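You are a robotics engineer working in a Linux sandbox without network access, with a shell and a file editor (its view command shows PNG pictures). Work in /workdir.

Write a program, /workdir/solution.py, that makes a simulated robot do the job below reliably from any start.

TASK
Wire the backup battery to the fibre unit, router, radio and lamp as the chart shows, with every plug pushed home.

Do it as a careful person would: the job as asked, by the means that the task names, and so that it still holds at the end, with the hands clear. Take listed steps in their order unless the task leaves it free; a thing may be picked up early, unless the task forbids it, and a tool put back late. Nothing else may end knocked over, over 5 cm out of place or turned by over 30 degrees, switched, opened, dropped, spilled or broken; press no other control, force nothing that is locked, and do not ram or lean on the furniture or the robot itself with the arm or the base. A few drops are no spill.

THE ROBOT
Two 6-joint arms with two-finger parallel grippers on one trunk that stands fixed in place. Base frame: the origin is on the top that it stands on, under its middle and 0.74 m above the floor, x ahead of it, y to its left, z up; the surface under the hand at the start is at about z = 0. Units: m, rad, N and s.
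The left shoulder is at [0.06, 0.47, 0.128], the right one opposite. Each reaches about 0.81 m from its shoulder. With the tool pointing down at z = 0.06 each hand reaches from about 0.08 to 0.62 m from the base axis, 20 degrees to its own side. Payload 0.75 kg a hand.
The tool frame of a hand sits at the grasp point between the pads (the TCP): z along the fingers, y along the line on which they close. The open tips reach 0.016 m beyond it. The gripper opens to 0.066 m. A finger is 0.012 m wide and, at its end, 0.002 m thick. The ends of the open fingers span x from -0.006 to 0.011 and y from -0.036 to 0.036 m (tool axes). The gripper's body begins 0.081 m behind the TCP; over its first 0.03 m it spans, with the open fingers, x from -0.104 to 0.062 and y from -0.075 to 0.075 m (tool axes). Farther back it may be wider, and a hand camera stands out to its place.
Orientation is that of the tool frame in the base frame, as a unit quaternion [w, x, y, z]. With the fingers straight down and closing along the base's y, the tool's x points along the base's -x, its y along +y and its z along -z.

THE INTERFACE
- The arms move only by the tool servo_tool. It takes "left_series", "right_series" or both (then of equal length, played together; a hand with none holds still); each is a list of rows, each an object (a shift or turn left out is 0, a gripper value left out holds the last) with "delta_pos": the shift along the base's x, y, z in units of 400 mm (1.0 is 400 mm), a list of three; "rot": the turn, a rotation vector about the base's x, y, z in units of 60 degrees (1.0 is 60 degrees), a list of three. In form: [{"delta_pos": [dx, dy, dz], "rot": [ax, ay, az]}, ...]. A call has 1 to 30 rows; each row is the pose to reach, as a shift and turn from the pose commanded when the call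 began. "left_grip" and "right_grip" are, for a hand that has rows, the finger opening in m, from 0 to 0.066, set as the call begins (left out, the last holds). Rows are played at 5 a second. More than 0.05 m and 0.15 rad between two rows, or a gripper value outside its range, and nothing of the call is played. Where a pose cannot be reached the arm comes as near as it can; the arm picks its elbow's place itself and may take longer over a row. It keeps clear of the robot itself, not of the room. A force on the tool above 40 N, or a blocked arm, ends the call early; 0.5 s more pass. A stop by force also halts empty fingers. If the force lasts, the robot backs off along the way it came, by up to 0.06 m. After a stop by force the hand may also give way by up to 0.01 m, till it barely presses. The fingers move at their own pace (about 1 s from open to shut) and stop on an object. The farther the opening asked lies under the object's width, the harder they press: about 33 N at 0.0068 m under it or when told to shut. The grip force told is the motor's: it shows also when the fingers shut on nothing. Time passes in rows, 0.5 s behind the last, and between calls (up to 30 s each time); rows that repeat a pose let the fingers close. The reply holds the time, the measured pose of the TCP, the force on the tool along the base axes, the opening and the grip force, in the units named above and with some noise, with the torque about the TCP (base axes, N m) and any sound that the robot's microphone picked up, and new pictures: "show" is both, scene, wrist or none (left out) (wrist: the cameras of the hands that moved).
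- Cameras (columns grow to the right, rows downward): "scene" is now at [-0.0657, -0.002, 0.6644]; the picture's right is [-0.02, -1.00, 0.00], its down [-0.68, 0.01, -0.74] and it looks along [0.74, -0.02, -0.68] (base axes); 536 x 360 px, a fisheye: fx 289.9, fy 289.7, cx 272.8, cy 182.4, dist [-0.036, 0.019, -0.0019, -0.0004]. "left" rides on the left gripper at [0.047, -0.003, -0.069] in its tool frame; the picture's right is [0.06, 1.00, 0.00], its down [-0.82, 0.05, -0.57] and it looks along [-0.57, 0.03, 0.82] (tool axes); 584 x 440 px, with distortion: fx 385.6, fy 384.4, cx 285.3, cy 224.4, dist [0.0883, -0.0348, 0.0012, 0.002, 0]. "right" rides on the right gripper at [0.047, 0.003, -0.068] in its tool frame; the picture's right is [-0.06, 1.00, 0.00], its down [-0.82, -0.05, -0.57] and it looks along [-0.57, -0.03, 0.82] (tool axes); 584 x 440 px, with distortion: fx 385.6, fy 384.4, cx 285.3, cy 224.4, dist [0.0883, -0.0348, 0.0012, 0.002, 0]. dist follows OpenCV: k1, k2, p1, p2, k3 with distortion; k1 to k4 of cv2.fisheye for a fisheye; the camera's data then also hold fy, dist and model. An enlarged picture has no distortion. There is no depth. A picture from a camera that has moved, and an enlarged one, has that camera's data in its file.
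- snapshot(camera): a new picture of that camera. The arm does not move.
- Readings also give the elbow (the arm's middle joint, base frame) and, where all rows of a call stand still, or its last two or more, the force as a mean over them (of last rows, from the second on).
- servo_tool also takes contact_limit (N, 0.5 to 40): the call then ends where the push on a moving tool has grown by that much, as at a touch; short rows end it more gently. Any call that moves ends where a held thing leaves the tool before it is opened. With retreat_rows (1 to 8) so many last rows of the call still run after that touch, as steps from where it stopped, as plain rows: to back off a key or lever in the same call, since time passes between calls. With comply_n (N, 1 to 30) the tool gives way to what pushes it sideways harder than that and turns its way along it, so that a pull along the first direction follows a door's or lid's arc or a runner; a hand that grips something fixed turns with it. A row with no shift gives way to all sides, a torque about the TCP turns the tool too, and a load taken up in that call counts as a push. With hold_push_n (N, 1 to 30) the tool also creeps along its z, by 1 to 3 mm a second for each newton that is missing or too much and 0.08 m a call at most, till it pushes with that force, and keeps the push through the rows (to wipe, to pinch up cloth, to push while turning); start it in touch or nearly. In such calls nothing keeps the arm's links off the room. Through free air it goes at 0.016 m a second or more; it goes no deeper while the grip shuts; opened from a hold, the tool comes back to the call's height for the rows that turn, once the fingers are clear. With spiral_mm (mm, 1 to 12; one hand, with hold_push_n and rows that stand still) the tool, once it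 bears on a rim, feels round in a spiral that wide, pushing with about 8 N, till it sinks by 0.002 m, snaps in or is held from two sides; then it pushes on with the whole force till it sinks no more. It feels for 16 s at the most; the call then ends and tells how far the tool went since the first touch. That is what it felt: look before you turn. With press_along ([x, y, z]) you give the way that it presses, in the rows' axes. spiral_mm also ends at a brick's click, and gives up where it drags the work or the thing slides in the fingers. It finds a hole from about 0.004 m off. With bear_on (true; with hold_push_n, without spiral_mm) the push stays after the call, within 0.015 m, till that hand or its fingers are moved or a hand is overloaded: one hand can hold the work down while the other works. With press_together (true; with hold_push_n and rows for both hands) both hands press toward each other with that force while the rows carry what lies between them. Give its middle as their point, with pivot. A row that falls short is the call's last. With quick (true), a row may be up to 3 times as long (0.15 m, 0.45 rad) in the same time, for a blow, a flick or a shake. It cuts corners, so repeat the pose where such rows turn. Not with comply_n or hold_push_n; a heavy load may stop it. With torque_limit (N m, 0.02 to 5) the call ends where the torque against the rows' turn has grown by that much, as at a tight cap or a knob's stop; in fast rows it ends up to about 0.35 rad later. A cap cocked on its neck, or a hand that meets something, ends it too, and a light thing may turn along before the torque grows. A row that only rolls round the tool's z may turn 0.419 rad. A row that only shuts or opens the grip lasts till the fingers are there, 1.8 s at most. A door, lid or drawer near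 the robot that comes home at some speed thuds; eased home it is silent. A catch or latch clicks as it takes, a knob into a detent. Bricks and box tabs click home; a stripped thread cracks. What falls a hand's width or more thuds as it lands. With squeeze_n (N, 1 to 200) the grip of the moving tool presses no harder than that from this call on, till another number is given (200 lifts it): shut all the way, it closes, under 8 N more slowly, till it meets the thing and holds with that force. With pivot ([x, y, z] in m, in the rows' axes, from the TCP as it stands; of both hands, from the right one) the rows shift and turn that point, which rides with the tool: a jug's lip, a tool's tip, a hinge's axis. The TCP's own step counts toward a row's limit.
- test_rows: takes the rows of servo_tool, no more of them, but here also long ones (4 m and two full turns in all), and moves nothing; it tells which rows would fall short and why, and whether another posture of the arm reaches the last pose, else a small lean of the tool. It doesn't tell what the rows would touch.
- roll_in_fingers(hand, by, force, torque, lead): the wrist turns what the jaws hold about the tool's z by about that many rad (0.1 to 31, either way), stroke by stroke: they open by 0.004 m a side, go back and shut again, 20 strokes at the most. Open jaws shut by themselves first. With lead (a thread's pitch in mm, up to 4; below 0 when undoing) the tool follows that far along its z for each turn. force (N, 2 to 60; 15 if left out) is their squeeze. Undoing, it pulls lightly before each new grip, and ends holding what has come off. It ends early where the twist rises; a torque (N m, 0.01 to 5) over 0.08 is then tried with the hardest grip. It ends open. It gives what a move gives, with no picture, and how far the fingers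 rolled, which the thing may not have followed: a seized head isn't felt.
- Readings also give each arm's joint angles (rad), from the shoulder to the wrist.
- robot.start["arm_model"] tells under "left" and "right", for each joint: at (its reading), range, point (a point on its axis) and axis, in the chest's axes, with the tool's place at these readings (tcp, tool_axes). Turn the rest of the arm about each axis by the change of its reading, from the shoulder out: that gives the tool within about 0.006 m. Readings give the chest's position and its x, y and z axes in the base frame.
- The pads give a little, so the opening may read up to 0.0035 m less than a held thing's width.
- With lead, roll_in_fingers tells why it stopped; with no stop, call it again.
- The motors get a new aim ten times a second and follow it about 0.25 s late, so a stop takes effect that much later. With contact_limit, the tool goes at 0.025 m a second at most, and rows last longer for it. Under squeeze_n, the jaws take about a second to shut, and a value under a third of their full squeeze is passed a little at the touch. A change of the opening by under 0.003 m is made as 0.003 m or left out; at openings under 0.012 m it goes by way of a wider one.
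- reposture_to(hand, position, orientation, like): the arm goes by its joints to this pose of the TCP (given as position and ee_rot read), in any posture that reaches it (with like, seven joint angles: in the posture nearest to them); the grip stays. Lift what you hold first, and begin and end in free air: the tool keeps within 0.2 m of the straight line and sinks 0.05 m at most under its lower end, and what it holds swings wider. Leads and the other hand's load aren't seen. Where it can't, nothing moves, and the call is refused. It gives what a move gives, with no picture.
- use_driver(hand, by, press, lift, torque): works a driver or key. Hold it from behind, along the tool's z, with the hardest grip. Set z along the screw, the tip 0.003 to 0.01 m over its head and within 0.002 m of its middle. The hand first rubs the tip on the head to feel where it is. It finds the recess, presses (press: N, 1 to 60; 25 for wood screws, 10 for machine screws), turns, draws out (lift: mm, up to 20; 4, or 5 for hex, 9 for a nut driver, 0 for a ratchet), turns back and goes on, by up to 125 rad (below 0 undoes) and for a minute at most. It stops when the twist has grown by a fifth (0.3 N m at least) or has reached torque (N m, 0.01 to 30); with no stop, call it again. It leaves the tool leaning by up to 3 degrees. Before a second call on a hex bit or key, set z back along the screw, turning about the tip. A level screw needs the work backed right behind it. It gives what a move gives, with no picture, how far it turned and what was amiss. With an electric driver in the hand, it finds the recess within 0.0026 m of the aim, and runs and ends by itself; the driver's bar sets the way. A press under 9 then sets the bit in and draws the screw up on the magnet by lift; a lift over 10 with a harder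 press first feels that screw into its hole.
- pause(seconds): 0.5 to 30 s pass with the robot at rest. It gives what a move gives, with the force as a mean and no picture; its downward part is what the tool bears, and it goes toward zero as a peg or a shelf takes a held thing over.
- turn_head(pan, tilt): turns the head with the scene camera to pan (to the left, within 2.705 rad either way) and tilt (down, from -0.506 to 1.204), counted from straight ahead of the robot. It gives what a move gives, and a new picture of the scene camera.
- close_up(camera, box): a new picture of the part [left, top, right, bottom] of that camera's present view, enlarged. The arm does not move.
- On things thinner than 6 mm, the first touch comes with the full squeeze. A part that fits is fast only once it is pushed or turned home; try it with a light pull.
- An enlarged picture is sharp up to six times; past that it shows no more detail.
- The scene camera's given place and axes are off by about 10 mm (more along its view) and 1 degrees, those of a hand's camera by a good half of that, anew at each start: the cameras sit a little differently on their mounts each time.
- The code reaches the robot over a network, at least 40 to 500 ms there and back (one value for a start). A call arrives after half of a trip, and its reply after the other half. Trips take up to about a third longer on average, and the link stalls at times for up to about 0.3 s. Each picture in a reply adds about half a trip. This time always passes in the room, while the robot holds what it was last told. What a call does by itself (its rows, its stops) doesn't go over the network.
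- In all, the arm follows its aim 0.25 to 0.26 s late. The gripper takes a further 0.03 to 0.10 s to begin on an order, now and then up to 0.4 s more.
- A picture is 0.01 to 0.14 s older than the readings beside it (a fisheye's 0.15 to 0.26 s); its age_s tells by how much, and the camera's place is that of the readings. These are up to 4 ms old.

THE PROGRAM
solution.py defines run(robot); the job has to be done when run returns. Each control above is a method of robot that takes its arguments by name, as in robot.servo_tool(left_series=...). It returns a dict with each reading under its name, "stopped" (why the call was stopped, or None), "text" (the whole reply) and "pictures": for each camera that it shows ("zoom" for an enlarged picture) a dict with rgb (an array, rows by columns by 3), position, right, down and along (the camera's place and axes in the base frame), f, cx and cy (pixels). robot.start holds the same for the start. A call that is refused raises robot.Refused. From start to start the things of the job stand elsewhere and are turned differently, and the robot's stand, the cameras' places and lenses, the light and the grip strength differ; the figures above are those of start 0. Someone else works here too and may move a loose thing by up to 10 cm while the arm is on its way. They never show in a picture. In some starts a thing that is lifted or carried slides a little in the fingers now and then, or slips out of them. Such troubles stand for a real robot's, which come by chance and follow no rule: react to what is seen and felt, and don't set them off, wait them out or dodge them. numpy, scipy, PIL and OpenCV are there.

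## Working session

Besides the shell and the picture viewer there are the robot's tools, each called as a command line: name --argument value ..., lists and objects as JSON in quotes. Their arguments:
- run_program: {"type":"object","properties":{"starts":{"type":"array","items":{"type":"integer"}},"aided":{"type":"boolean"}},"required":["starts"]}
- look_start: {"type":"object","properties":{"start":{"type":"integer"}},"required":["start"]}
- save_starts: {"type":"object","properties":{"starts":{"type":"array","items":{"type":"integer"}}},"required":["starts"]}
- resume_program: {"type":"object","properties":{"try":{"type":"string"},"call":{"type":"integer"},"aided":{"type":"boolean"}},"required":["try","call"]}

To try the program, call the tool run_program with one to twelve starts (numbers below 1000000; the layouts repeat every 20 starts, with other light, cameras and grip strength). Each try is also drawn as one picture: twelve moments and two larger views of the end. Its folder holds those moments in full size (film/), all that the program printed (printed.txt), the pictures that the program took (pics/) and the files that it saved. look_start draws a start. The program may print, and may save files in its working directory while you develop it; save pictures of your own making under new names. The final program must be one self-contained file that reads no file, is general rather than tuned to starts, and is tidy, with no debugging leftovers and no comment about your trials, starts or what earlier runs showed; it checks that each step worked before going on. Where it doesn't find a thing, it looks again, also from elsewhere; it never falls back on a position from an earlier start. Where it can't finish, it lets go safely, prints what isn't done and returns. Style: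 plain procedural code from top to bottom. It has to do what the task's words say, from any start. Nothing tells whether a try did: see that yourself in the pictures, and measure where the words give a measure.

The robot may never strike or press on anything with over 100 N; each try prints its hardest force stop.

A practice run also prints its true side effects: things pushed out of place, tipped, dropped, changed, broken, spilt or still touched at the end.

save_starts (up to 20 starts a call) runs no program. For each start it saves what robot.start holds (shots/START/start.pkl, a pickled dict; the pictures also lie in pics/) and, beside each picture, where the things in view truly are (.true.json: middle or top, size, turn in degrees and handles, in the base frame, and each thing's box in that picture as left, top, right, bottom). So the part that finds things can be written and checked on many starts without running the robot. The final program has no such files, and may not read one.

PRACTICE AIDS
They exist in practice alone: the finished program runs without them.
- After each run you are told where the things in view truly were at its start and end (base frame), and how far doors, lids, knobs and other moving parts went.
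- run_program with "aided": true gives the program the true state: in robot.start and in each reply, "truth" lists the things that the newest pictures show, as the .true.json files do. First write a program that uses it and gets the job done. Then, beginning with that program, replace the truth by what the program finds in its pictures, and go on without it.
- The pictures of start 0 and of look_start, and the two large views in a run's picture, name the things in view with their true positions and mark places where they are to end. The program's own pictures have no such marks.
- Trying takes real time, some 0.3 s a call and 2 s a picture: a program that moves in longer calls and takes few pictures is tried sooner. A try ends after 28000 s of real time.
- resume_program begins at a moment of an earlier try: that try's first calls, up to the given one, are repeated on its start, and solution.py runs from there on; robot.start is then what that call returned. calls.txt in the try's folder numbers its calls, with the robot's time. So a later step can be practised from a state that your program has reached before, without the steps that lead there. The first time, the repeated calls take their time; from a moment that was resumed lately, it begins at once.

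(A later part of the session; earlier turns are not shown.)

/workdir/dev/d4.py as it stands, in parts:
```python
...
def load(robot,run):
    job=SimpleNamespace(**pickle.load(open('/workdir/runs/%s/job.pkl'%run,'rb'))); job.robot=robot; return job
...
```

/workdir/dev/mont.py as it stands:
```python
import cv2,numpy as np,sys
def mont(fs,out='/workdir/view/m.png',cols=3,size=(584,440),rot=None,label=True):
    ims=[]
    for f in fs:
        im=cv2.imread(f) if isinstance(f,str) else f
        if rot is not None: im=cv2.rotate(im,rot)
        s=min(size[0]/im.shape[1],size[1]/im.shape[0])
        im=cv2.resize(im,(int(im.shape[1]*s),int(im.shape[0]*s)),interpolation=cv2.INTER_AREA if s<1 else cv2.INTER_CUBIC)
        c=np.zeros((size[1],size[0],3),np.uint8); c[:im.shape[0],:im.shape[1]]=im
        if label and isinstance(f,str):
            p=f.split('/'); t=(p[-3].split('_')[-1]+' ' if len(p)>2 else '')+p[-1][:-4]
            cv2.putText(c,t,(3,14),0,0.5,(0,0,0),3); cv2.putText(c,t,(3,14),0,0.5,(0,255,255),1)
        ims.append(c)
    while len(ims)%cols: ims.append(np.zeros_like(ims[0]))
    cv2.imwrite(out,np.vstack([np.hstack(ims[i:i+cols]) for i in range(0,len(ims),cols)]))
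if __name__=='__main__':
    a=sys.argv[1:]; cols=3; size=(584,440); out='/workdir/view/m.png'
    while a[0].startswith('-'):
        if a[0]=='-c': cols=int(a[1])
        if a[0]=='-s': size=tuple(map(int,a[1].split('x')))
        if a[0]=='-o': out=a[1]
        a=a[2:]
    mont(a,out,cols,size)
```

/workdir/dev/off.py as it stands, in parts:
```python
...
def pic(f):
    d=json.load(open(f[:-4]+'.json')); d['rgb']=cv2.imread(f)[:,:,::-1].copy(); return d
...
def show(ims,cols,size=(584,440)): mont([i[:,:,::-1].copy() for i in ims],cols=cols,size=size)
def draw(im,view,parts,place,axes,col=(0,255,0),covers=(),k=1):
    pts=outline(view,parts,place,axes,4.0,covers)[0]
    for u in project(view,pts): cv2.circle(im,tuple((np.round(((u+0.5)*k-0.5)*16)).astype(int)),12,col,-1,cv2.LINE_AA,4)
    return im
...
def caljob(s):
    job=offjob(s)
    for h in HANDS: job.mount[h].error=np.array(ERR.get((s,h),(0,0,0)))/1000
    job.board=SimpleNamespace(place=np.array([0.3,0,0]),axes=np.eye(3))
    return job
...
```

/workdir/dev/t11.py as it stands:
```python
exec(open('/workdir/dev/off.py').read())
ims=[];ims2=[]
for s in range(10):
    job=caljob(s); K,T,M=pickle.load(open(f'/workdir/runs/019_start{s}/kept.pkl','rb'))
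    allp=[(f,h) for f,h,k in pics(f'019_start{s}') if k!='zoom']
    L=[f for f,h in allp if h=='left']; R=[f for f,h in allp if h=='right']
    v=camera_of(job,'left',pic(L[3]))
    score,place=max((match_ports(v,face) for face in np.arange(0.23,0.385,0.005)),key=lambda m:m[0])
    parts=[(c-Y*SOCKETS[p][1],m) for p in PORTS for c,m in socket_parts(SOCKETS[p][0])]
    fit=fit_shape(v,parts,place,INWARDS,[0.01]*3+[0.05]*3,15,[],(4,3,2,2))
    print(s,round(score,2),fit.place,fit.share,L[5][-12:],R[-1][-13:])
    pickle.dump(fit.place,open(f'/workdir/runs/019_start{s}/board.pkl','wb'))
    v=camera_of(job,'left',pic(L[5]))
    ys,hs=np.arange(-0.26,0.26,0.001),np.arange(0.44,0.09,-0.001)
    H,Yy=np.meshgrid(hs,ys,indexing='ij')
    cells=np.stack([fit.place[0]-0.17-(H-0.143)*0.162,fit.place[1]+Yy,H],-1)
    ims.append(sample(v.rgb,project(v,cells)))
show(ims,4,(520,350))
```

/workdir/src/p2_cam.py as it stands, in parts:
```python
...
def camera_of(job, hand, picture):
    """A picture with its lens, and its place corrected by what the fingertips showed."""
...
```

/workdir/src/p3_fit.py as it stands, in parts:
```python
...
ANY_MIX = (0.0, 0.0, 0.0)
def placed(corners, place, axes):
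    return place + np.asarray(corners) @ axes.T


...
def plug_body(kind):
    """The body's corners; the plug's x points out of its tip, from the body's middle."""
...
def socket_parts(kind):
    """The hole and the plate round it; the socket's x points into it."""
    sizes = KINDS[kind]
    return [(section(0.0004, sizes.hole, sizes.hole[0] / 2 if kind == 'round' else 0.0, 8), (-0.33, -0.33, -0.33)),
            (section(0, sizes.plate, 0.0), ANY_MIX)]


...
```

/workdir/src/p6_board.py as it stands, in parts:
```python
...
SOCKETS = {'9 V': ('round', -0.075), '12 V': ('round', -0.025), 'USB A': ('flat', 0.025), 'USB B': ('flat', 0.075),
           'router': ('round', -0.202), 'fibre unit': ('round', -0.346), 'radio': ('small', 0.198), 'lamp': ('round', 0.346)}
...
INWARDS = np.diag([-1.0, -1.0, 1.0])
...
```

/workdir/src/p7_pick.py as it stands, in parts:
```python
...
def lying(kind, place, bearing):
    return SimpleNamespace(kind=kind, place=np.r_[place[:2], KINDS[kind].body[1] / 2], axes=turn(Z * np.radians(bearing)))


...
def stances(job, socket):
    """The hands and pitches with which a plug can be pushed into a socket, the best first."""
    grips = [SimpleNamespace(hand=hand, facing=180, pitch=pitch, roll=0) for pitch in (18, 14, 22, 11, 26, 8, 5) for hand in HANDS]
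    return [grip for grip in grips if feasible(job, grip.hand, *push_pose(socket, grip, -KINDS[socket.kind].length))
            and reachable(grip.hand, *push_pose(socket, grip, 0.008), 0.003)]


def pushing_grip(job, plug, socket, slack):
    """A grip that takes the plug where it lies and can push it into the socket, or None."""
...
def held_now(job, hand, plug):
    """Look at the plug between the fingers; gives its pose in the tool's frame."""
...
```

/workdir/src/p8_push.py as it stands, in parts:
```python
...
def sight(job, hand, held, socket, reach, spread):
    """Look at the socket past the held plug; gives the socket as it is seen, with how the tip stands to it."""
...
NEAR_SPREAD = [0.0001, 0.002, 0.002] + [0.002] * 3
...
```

View /workdir/view/m.png

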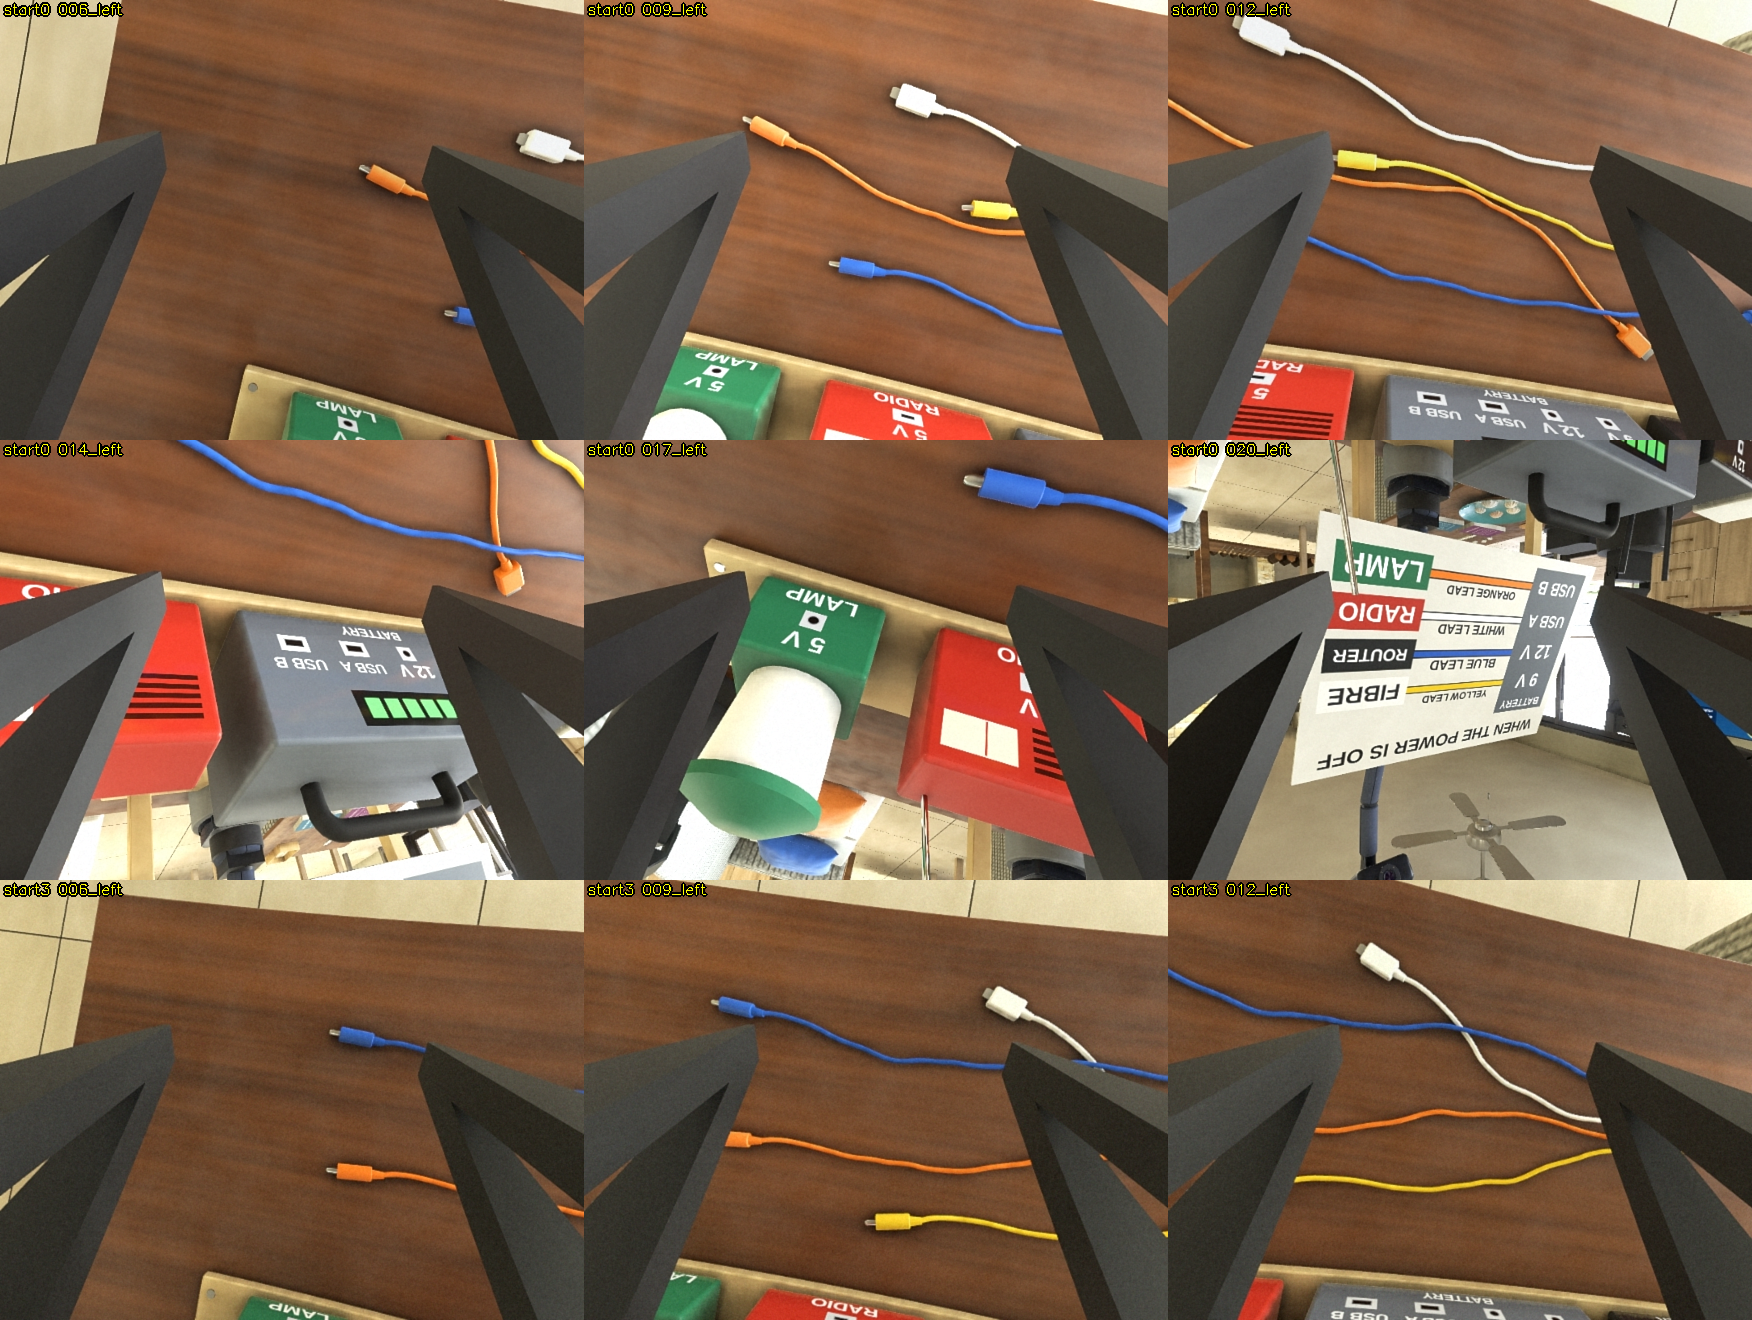

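```bash
cd /workdir; sed -i "s/; K,T,M=pickle.load(open(f'\/workdir\/runs\/019_start{s}\/kept.pkl','rb'))//; s/,L\[5\]\[-12:\],R\[-1\]\[-13:\]//" dev/t11.py; python3 dev/t11.py
```

```text
0 0.49 [ 0.324 -0.023  0.038] 0.8053240556928989
1 0.41 [0.316 0.032 0.046] 0.949377571553408
2 0.27 [ 0.32  -0.067  0.069] 0.6524850557659615
3 0.72 [0.316 0.024 0.063] 0.9612509250232419
4 0.28 [ 0.269 -0.005  0.018] 0.7766968909803105
5 0.28 [ 0.328 -0.062  0.047] 0.6124953402495856
6 0.62 [0.318 0.03  0.042] 0.9455795925968701
7 0.75 [0.314 0.029 0.053] 0.9576069742986876
8 0.68 [0.32  0.03  0.042] 0.9581042419224081
9 0.4 [0.316 0.028 0.048] 0.9545753382335264
```

View /workdir/view/m.png

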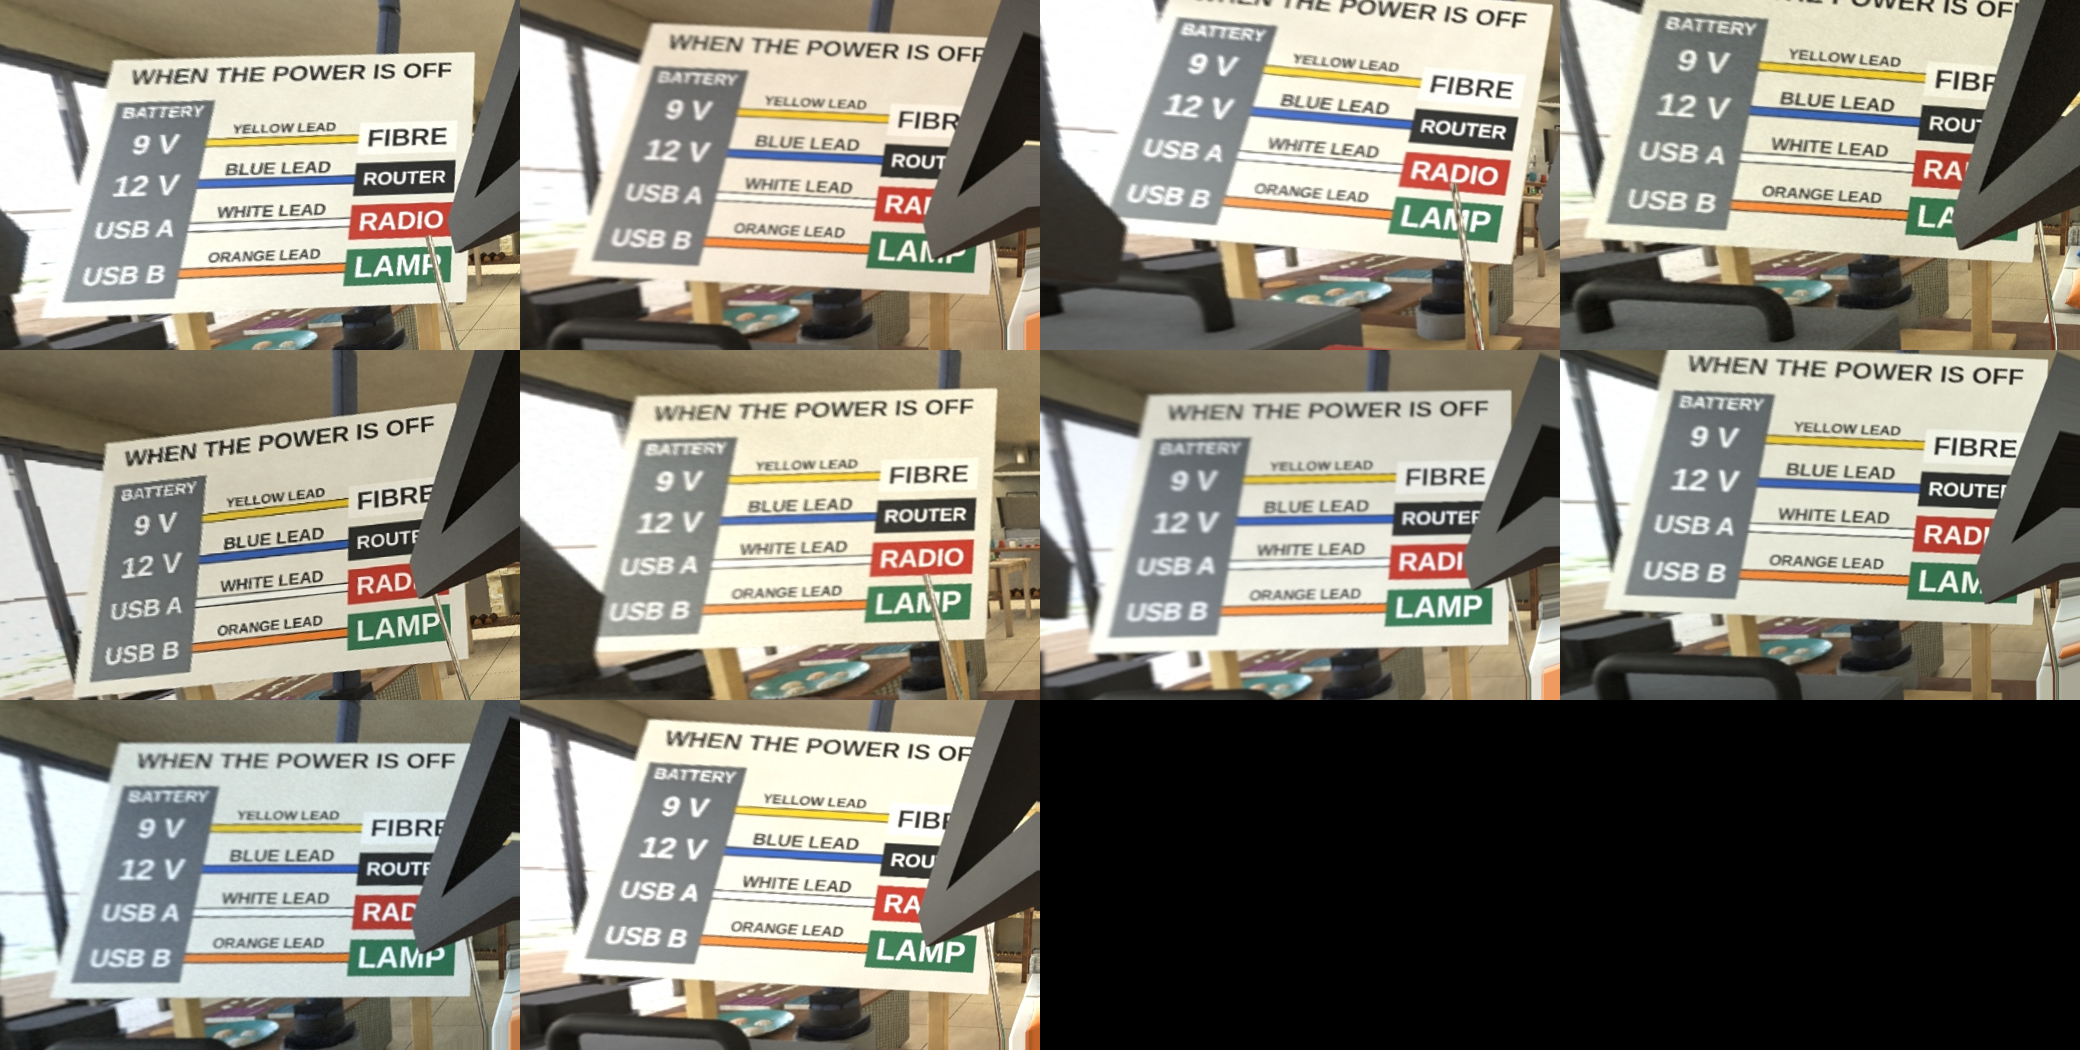

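```bash
cd /workdir; cat > dev/t12.py <<'E'
exec(open('/workdir/dev/off.py').read())
J=pickle.load(open('/workdir/runs/023_start0/job.pkl','rb')); job=SimpleNamespace(**J); held=J['held']; seen=J['seen']
job.reading['right_opening']=0.011
ims=[]
for a,b in (('126','127'),('130','131'),('133','134'),('136','137')):
    close_up=lambda job,hand,pts: camera_of(job,'right',pic(f'/workdir/runs/023_start0/pics/{a}_zoom.png'))
    held=held_now(job,'right',held)
    close_up=lambda job,hand,pts: camera_of(job,'right',pic(f'/workdir/runs/023_start0/pics/{b}_zoom.png'))
    s=sight(job,'right',held,seen,0.003,NEAR_SPREAD); v=close_up(0,0,0)
    im=cv2.resize(v.rgb,None,fx=1.5,fy=1.5,interpolation=cv2.INTER_CUBIC)
    pose=placed(held.place,*v.tool),v.tool[1]@held.axes
    draw(im,v,[(plug_body('round'),ANY_MIX)],*pose,k=1.5,col=(255,0,0)); draw(im,v,socket_parts('round'),s.place,s.axes,k=1.5,covers=[placed(plug_body('round'),*pose)])
    ims.append(im)
show(ims,2,(876,660))
E
python3 dev/t12.py
```

```text
held 0.9511136134104142 [-1.125  0.105 13.825] [-22.919   0.149  22.066] [-0.029 20.715 -0.107] 0.011
 sight 0.8123559980978491 miss [ 2.471  0.019 -0.012] [0.097 1.594 0.288] at [ 316.973 -373.283   42.384] [-3.589 -1.068  1.27 ] F [9.5, 2.3, -3.5]Traceback (most recent call last):
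  File "/workdir/dev/t12.py", line 9, in <module>
    s=sight(job,'right',held,seen,0.003,NEAR_SPREAD); v=close_up(0,0,0)
                                                        ~~~~~~~~^^^^^^^
  File "/workdir/dev/t12.py", line 8, in <lambda>
    close_up=lambda job,hand,pts: camera_of(job,'right',pic(f'/workdir/runs/023_start0/pics/{b}_zoom.png'))
                                  ~~~~~~~~~^^^^^^^^^^^^^^^^^^^^^^^^^^^^^^^^^^^^^^^^^^^^^^^^^^^^^^^^^^^^^^^^
  File "<string>", line 196, in camera_of
AttributeError: 'int' object has no attribute 'mount'
```

View /workdir/view/m.png

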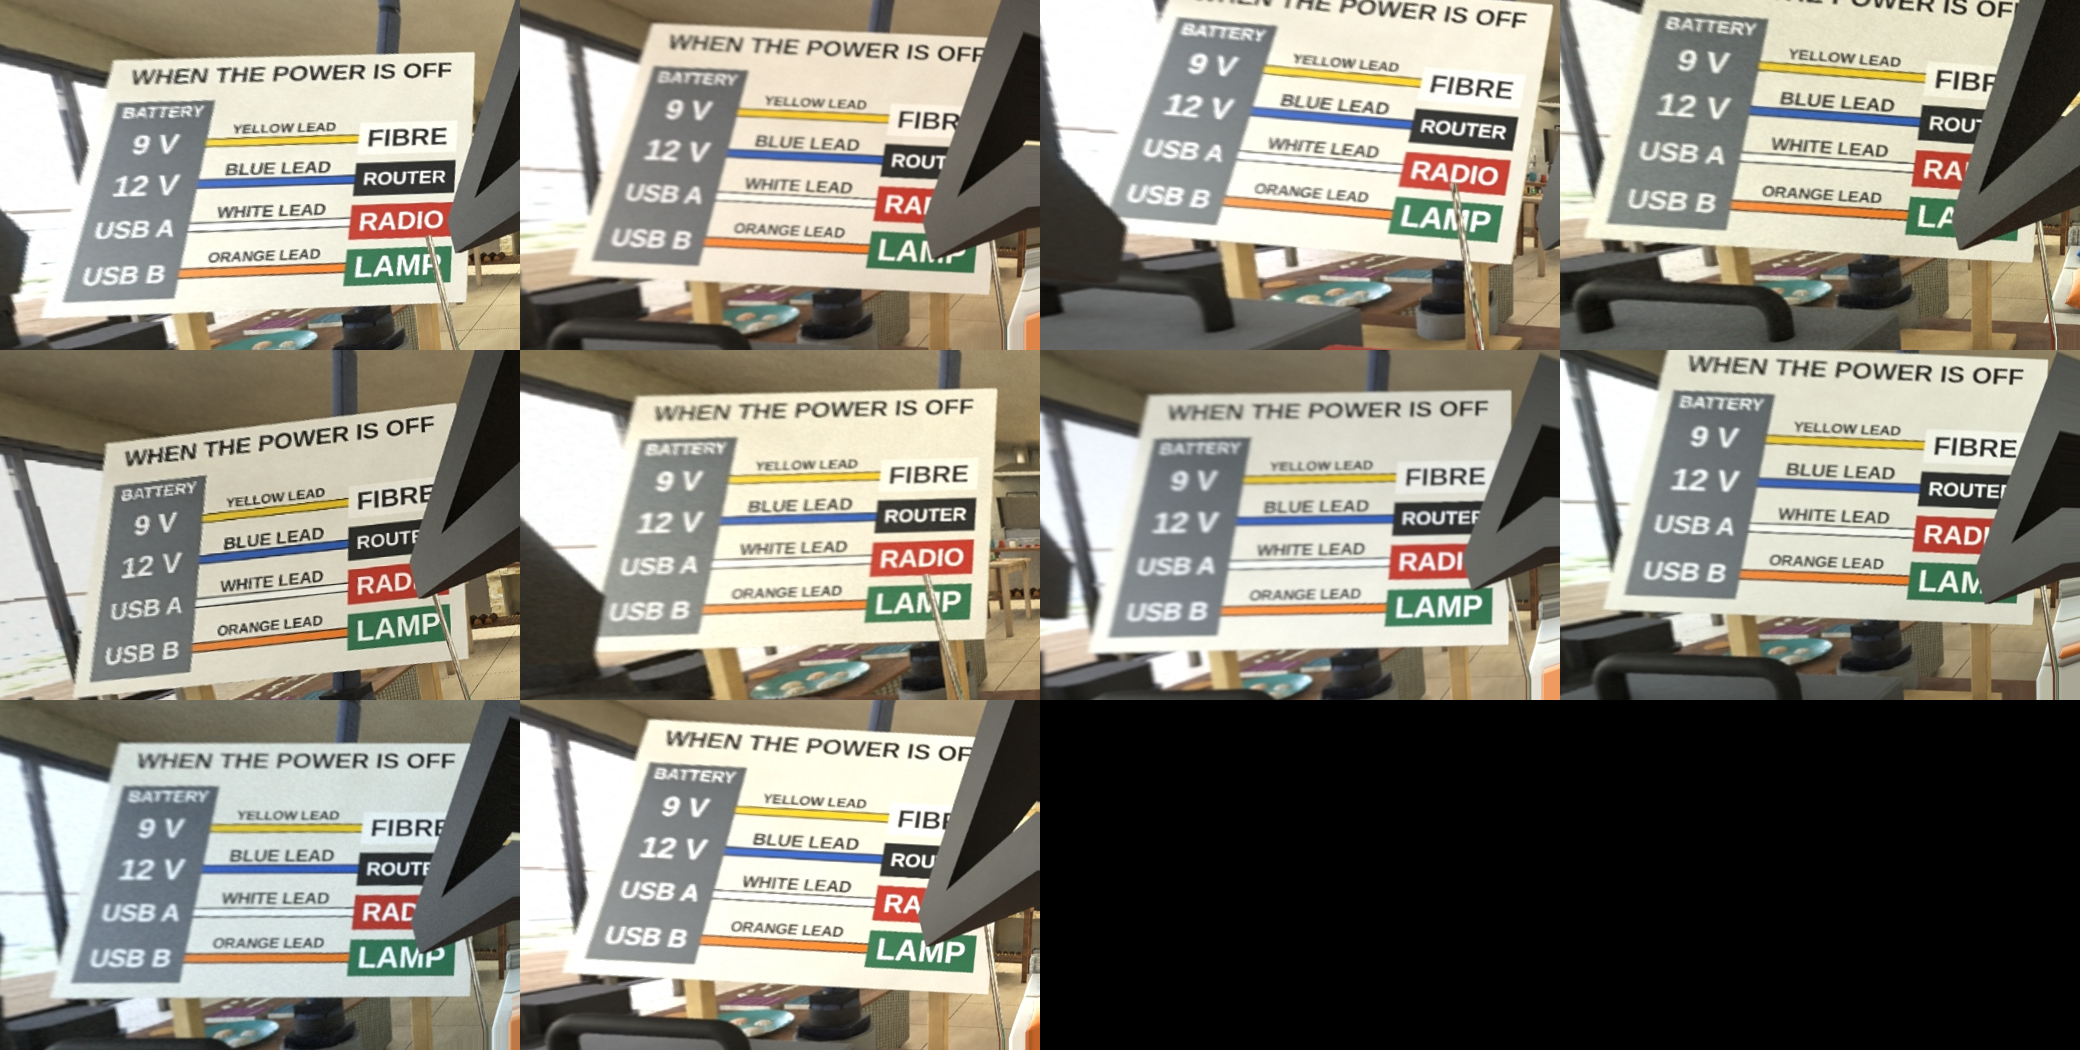

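```bash
cd /workdir; sed -i 's/v=close_up(0,0,0)/v=close_up(job,0,0)/' dev/t12.py; rm view/m.png; python3 dev/t12.py
```

```text
held 0.9511136134104142 [-1.125  0.105 13.825] [-22.919   0.149  22.066] [-0.029 20.715 -0.107] 0.011
 sight 0.8123559980978491 miss [ 2.471  0.019 -0.012] [0.097 1.594 0.288] at [ 316.973 -373.283   42.384] [-3.589 -1.068  1.27 ] F [9.5, 2.3, -3.5]
held 0.9802906637713195 [-0.925  0.088 13.627] [-22.582  -0.029  22.22 ] [ 0.047 21.642  0.285] 0.011
 sight 0.9366621854616302 miss [4.644 0.015 0.04 ] [ 0.12   2.053 -0.103] at [ 316.926 -373.472   42.136] [-3.631 -1.098  1.3  ] F [9.5, 2.3, -3.5]
held 0.9784968140370343 [-0.768  0.058 13.509] [-22.392  -0.155  22.185] [ 0.091 21.862  0.52 ] 0.011
 sight 0.9431142153786647 miss [ 8.89  -0.014 -0.106] [ 0.324  1.7   -0.466] at [ 316.923 -373.439   42.475] [-3.611 -1.093  1.328] F [9.5, 2.3, -3.5]
held 0.9822005244486035 [ 6.433  0.077 11.316] [-15.384  -0.04   19.496] [ 0.055 20.551  0.285] 0.011
 sight 0.9703978246164301 miss [ 9.499  0.301 -0.024] [-0.058 -0.634 -0.074] at [ 316.917 -373.093   42.415] [-3.619 -1.097  1.308] F [9.5, 2.3, -3.5]
```

View /workdir/view/m.png

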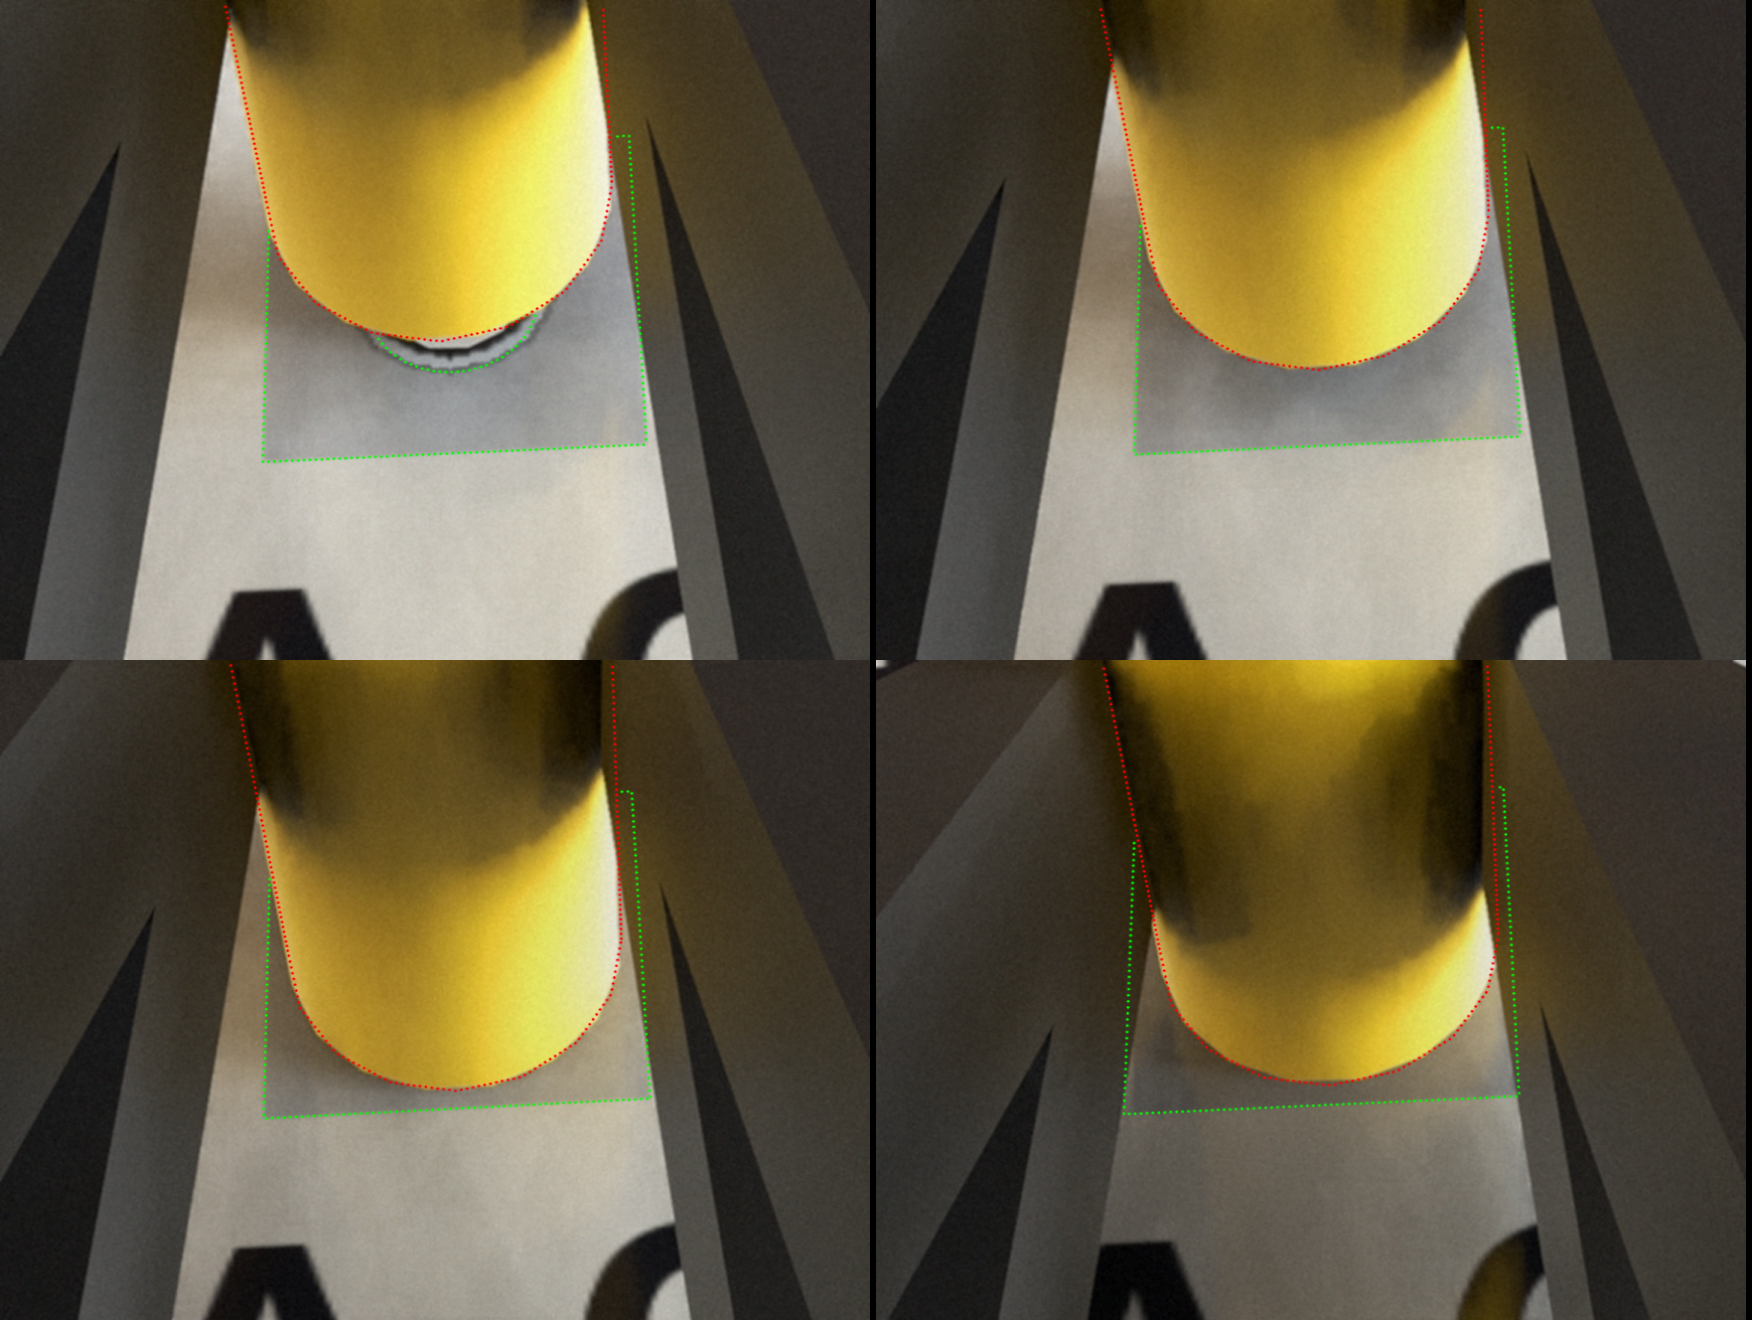

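```bash
cd /workdir; sed -i 's/for pitch in (18, 14, 22, 11, 26, 8, 5) for hand in HANDS/for pitch in (18, 14, 22, 11, 26, 8, 30, 5, 34, 2) for hand in HANDS/' src/p7_pick.py; cat > dev/t13.py <<'E'
exec(open('/workdir/dev/off.py').read())
job=caljob(0)
for face in (0.26,0.30,0.345):
  for yb in (-0.09,-0.05,0.0,0.045):
    job.board=SimpleNamespace(place=np.array([face,yb,0]),axes=np.eye(3)); out=[]
    for name,(kind,ac) in SOCKETS.items():
        s=SimpleNamespace(name=name,kind=kind,axes=INWARDS,place=np.array([face,yb+ac,0.042])); s.stances=stances(job,s)
        n=0
        for a in np.arange(0.06,0.25,0.03):
            for c in np.arange(-0.15,0.151,0.03):
                n+=all(pushing_grip(job,lying(kind,s.place+[a,c,0],b),s,0.008) is not None for b in (165,195))
        out.append('%s %s/%d(%d)'%(name[:6],(s.stances[0].hand[0]+str(s.stances[0].pitch)) if s.stances else '--',len(s.stances),n))
    print(face,yb,' | '.join(out))
E
time python3 dev/t13.py
```

```text
0.26 -0.09 9 V r18/8(67) | 12 V r18/8(61) | USB A r18/8(42) | USB B l18/13(53) | router r18/7(74) | fibre  --/0(0) | radio l26/3(31) | lamp l18/6(75)
0.26 -0.05 9 V r18/8(67) | 12 V r18/8(55) | USB A l18/13(60) | USB B l18/13(61) | router r18/7(75) | fibre  r18/8(61) | radio l26/3(42) | lamp l18/6(73)
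0.26 0.0 9 V r18/8(59) | 12 V l18/13(65) | USB A l18/13(58) | USB B l18/8(48) | router r18/7(73) | fibre  r18/10(72) | radio l26/3(44) | lamp l18/6(67)
0.26 0.045 9 V l18/12(66) | 12 V l18/13(64) | USB A l18/8(45) | USB B l18/8(55) | router r18/7(69) | fibre  r18/10(76) | radio l26/3(41) | lamp l18/5(57)
0.3 -0.09 9 V r18/8(61) | 12 V r18/8(52) | USB A r18/8(36) | USB B r18/6(35) | router r18/7(66) | fibre  --/0(0) | radio l26/3(21) | lamp l18/6(63)
0.3 -0.05 9 V r18/8(57) | 12 V r18/8(45) | USB A r18/8(44) | USB B l18/8(45) | router r18/7(68) | fibre  r18/6(56) | radio l26/3(28) | lamp l18/6(62)
0.3 0.0 9 V r18/8(45) | 12 V r18/8(54) | USB A l18/8(45) | USB B l18/8(39) | router r18/7(65) | fibre  r18/10(66) | radio l26/3(31) | lamp l18/6(56)
0.3 0.045 9 V r18/8(37) | 12 V l18/8(53) | USB A l18/8(39) | USB B l18/8(48) | router r18/7(57) | fibre  r18/10(74) | radio l26/3(31) | lamp l18/3(44)
0.345 -0.09 9 V r18/8(48) | 12 V r18/6(29) | USB A r26/2(7) | USB B --/0(0) | router r18/7(50) | fibre  --/0(0) | radio l26/3(11) | lamp l18/6(47)
0.345 -0.05 9 V r18/8(41) | 12 V r18/8(32) | USB A r14/1(12) | USB B l14/3(18) | router r18/7(50) | fibre  r11/4(46) | radio l26/3(15) | lamp l18/6(44)
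0.345 0.0 9 V r18/8(32) | 12 V r14/3(23) | USB A l14/3(18) | USB B l18/7(27) | router r18/7(47) | fibre  r18/10(58) | radio l26/3(16) | lamp l18/6(41)
0.345 0.045 9 V r18/4(22) | 12 V l14/2(19) | USB A l18/7(24) | USB B l18/8(34) | router r18/7(41) | fibre  r18/10(60) | radio l26/3(17) | lamp l14/1(27)
real	0m22.895s
user	0m22.437s
sys	0m0.070s
```

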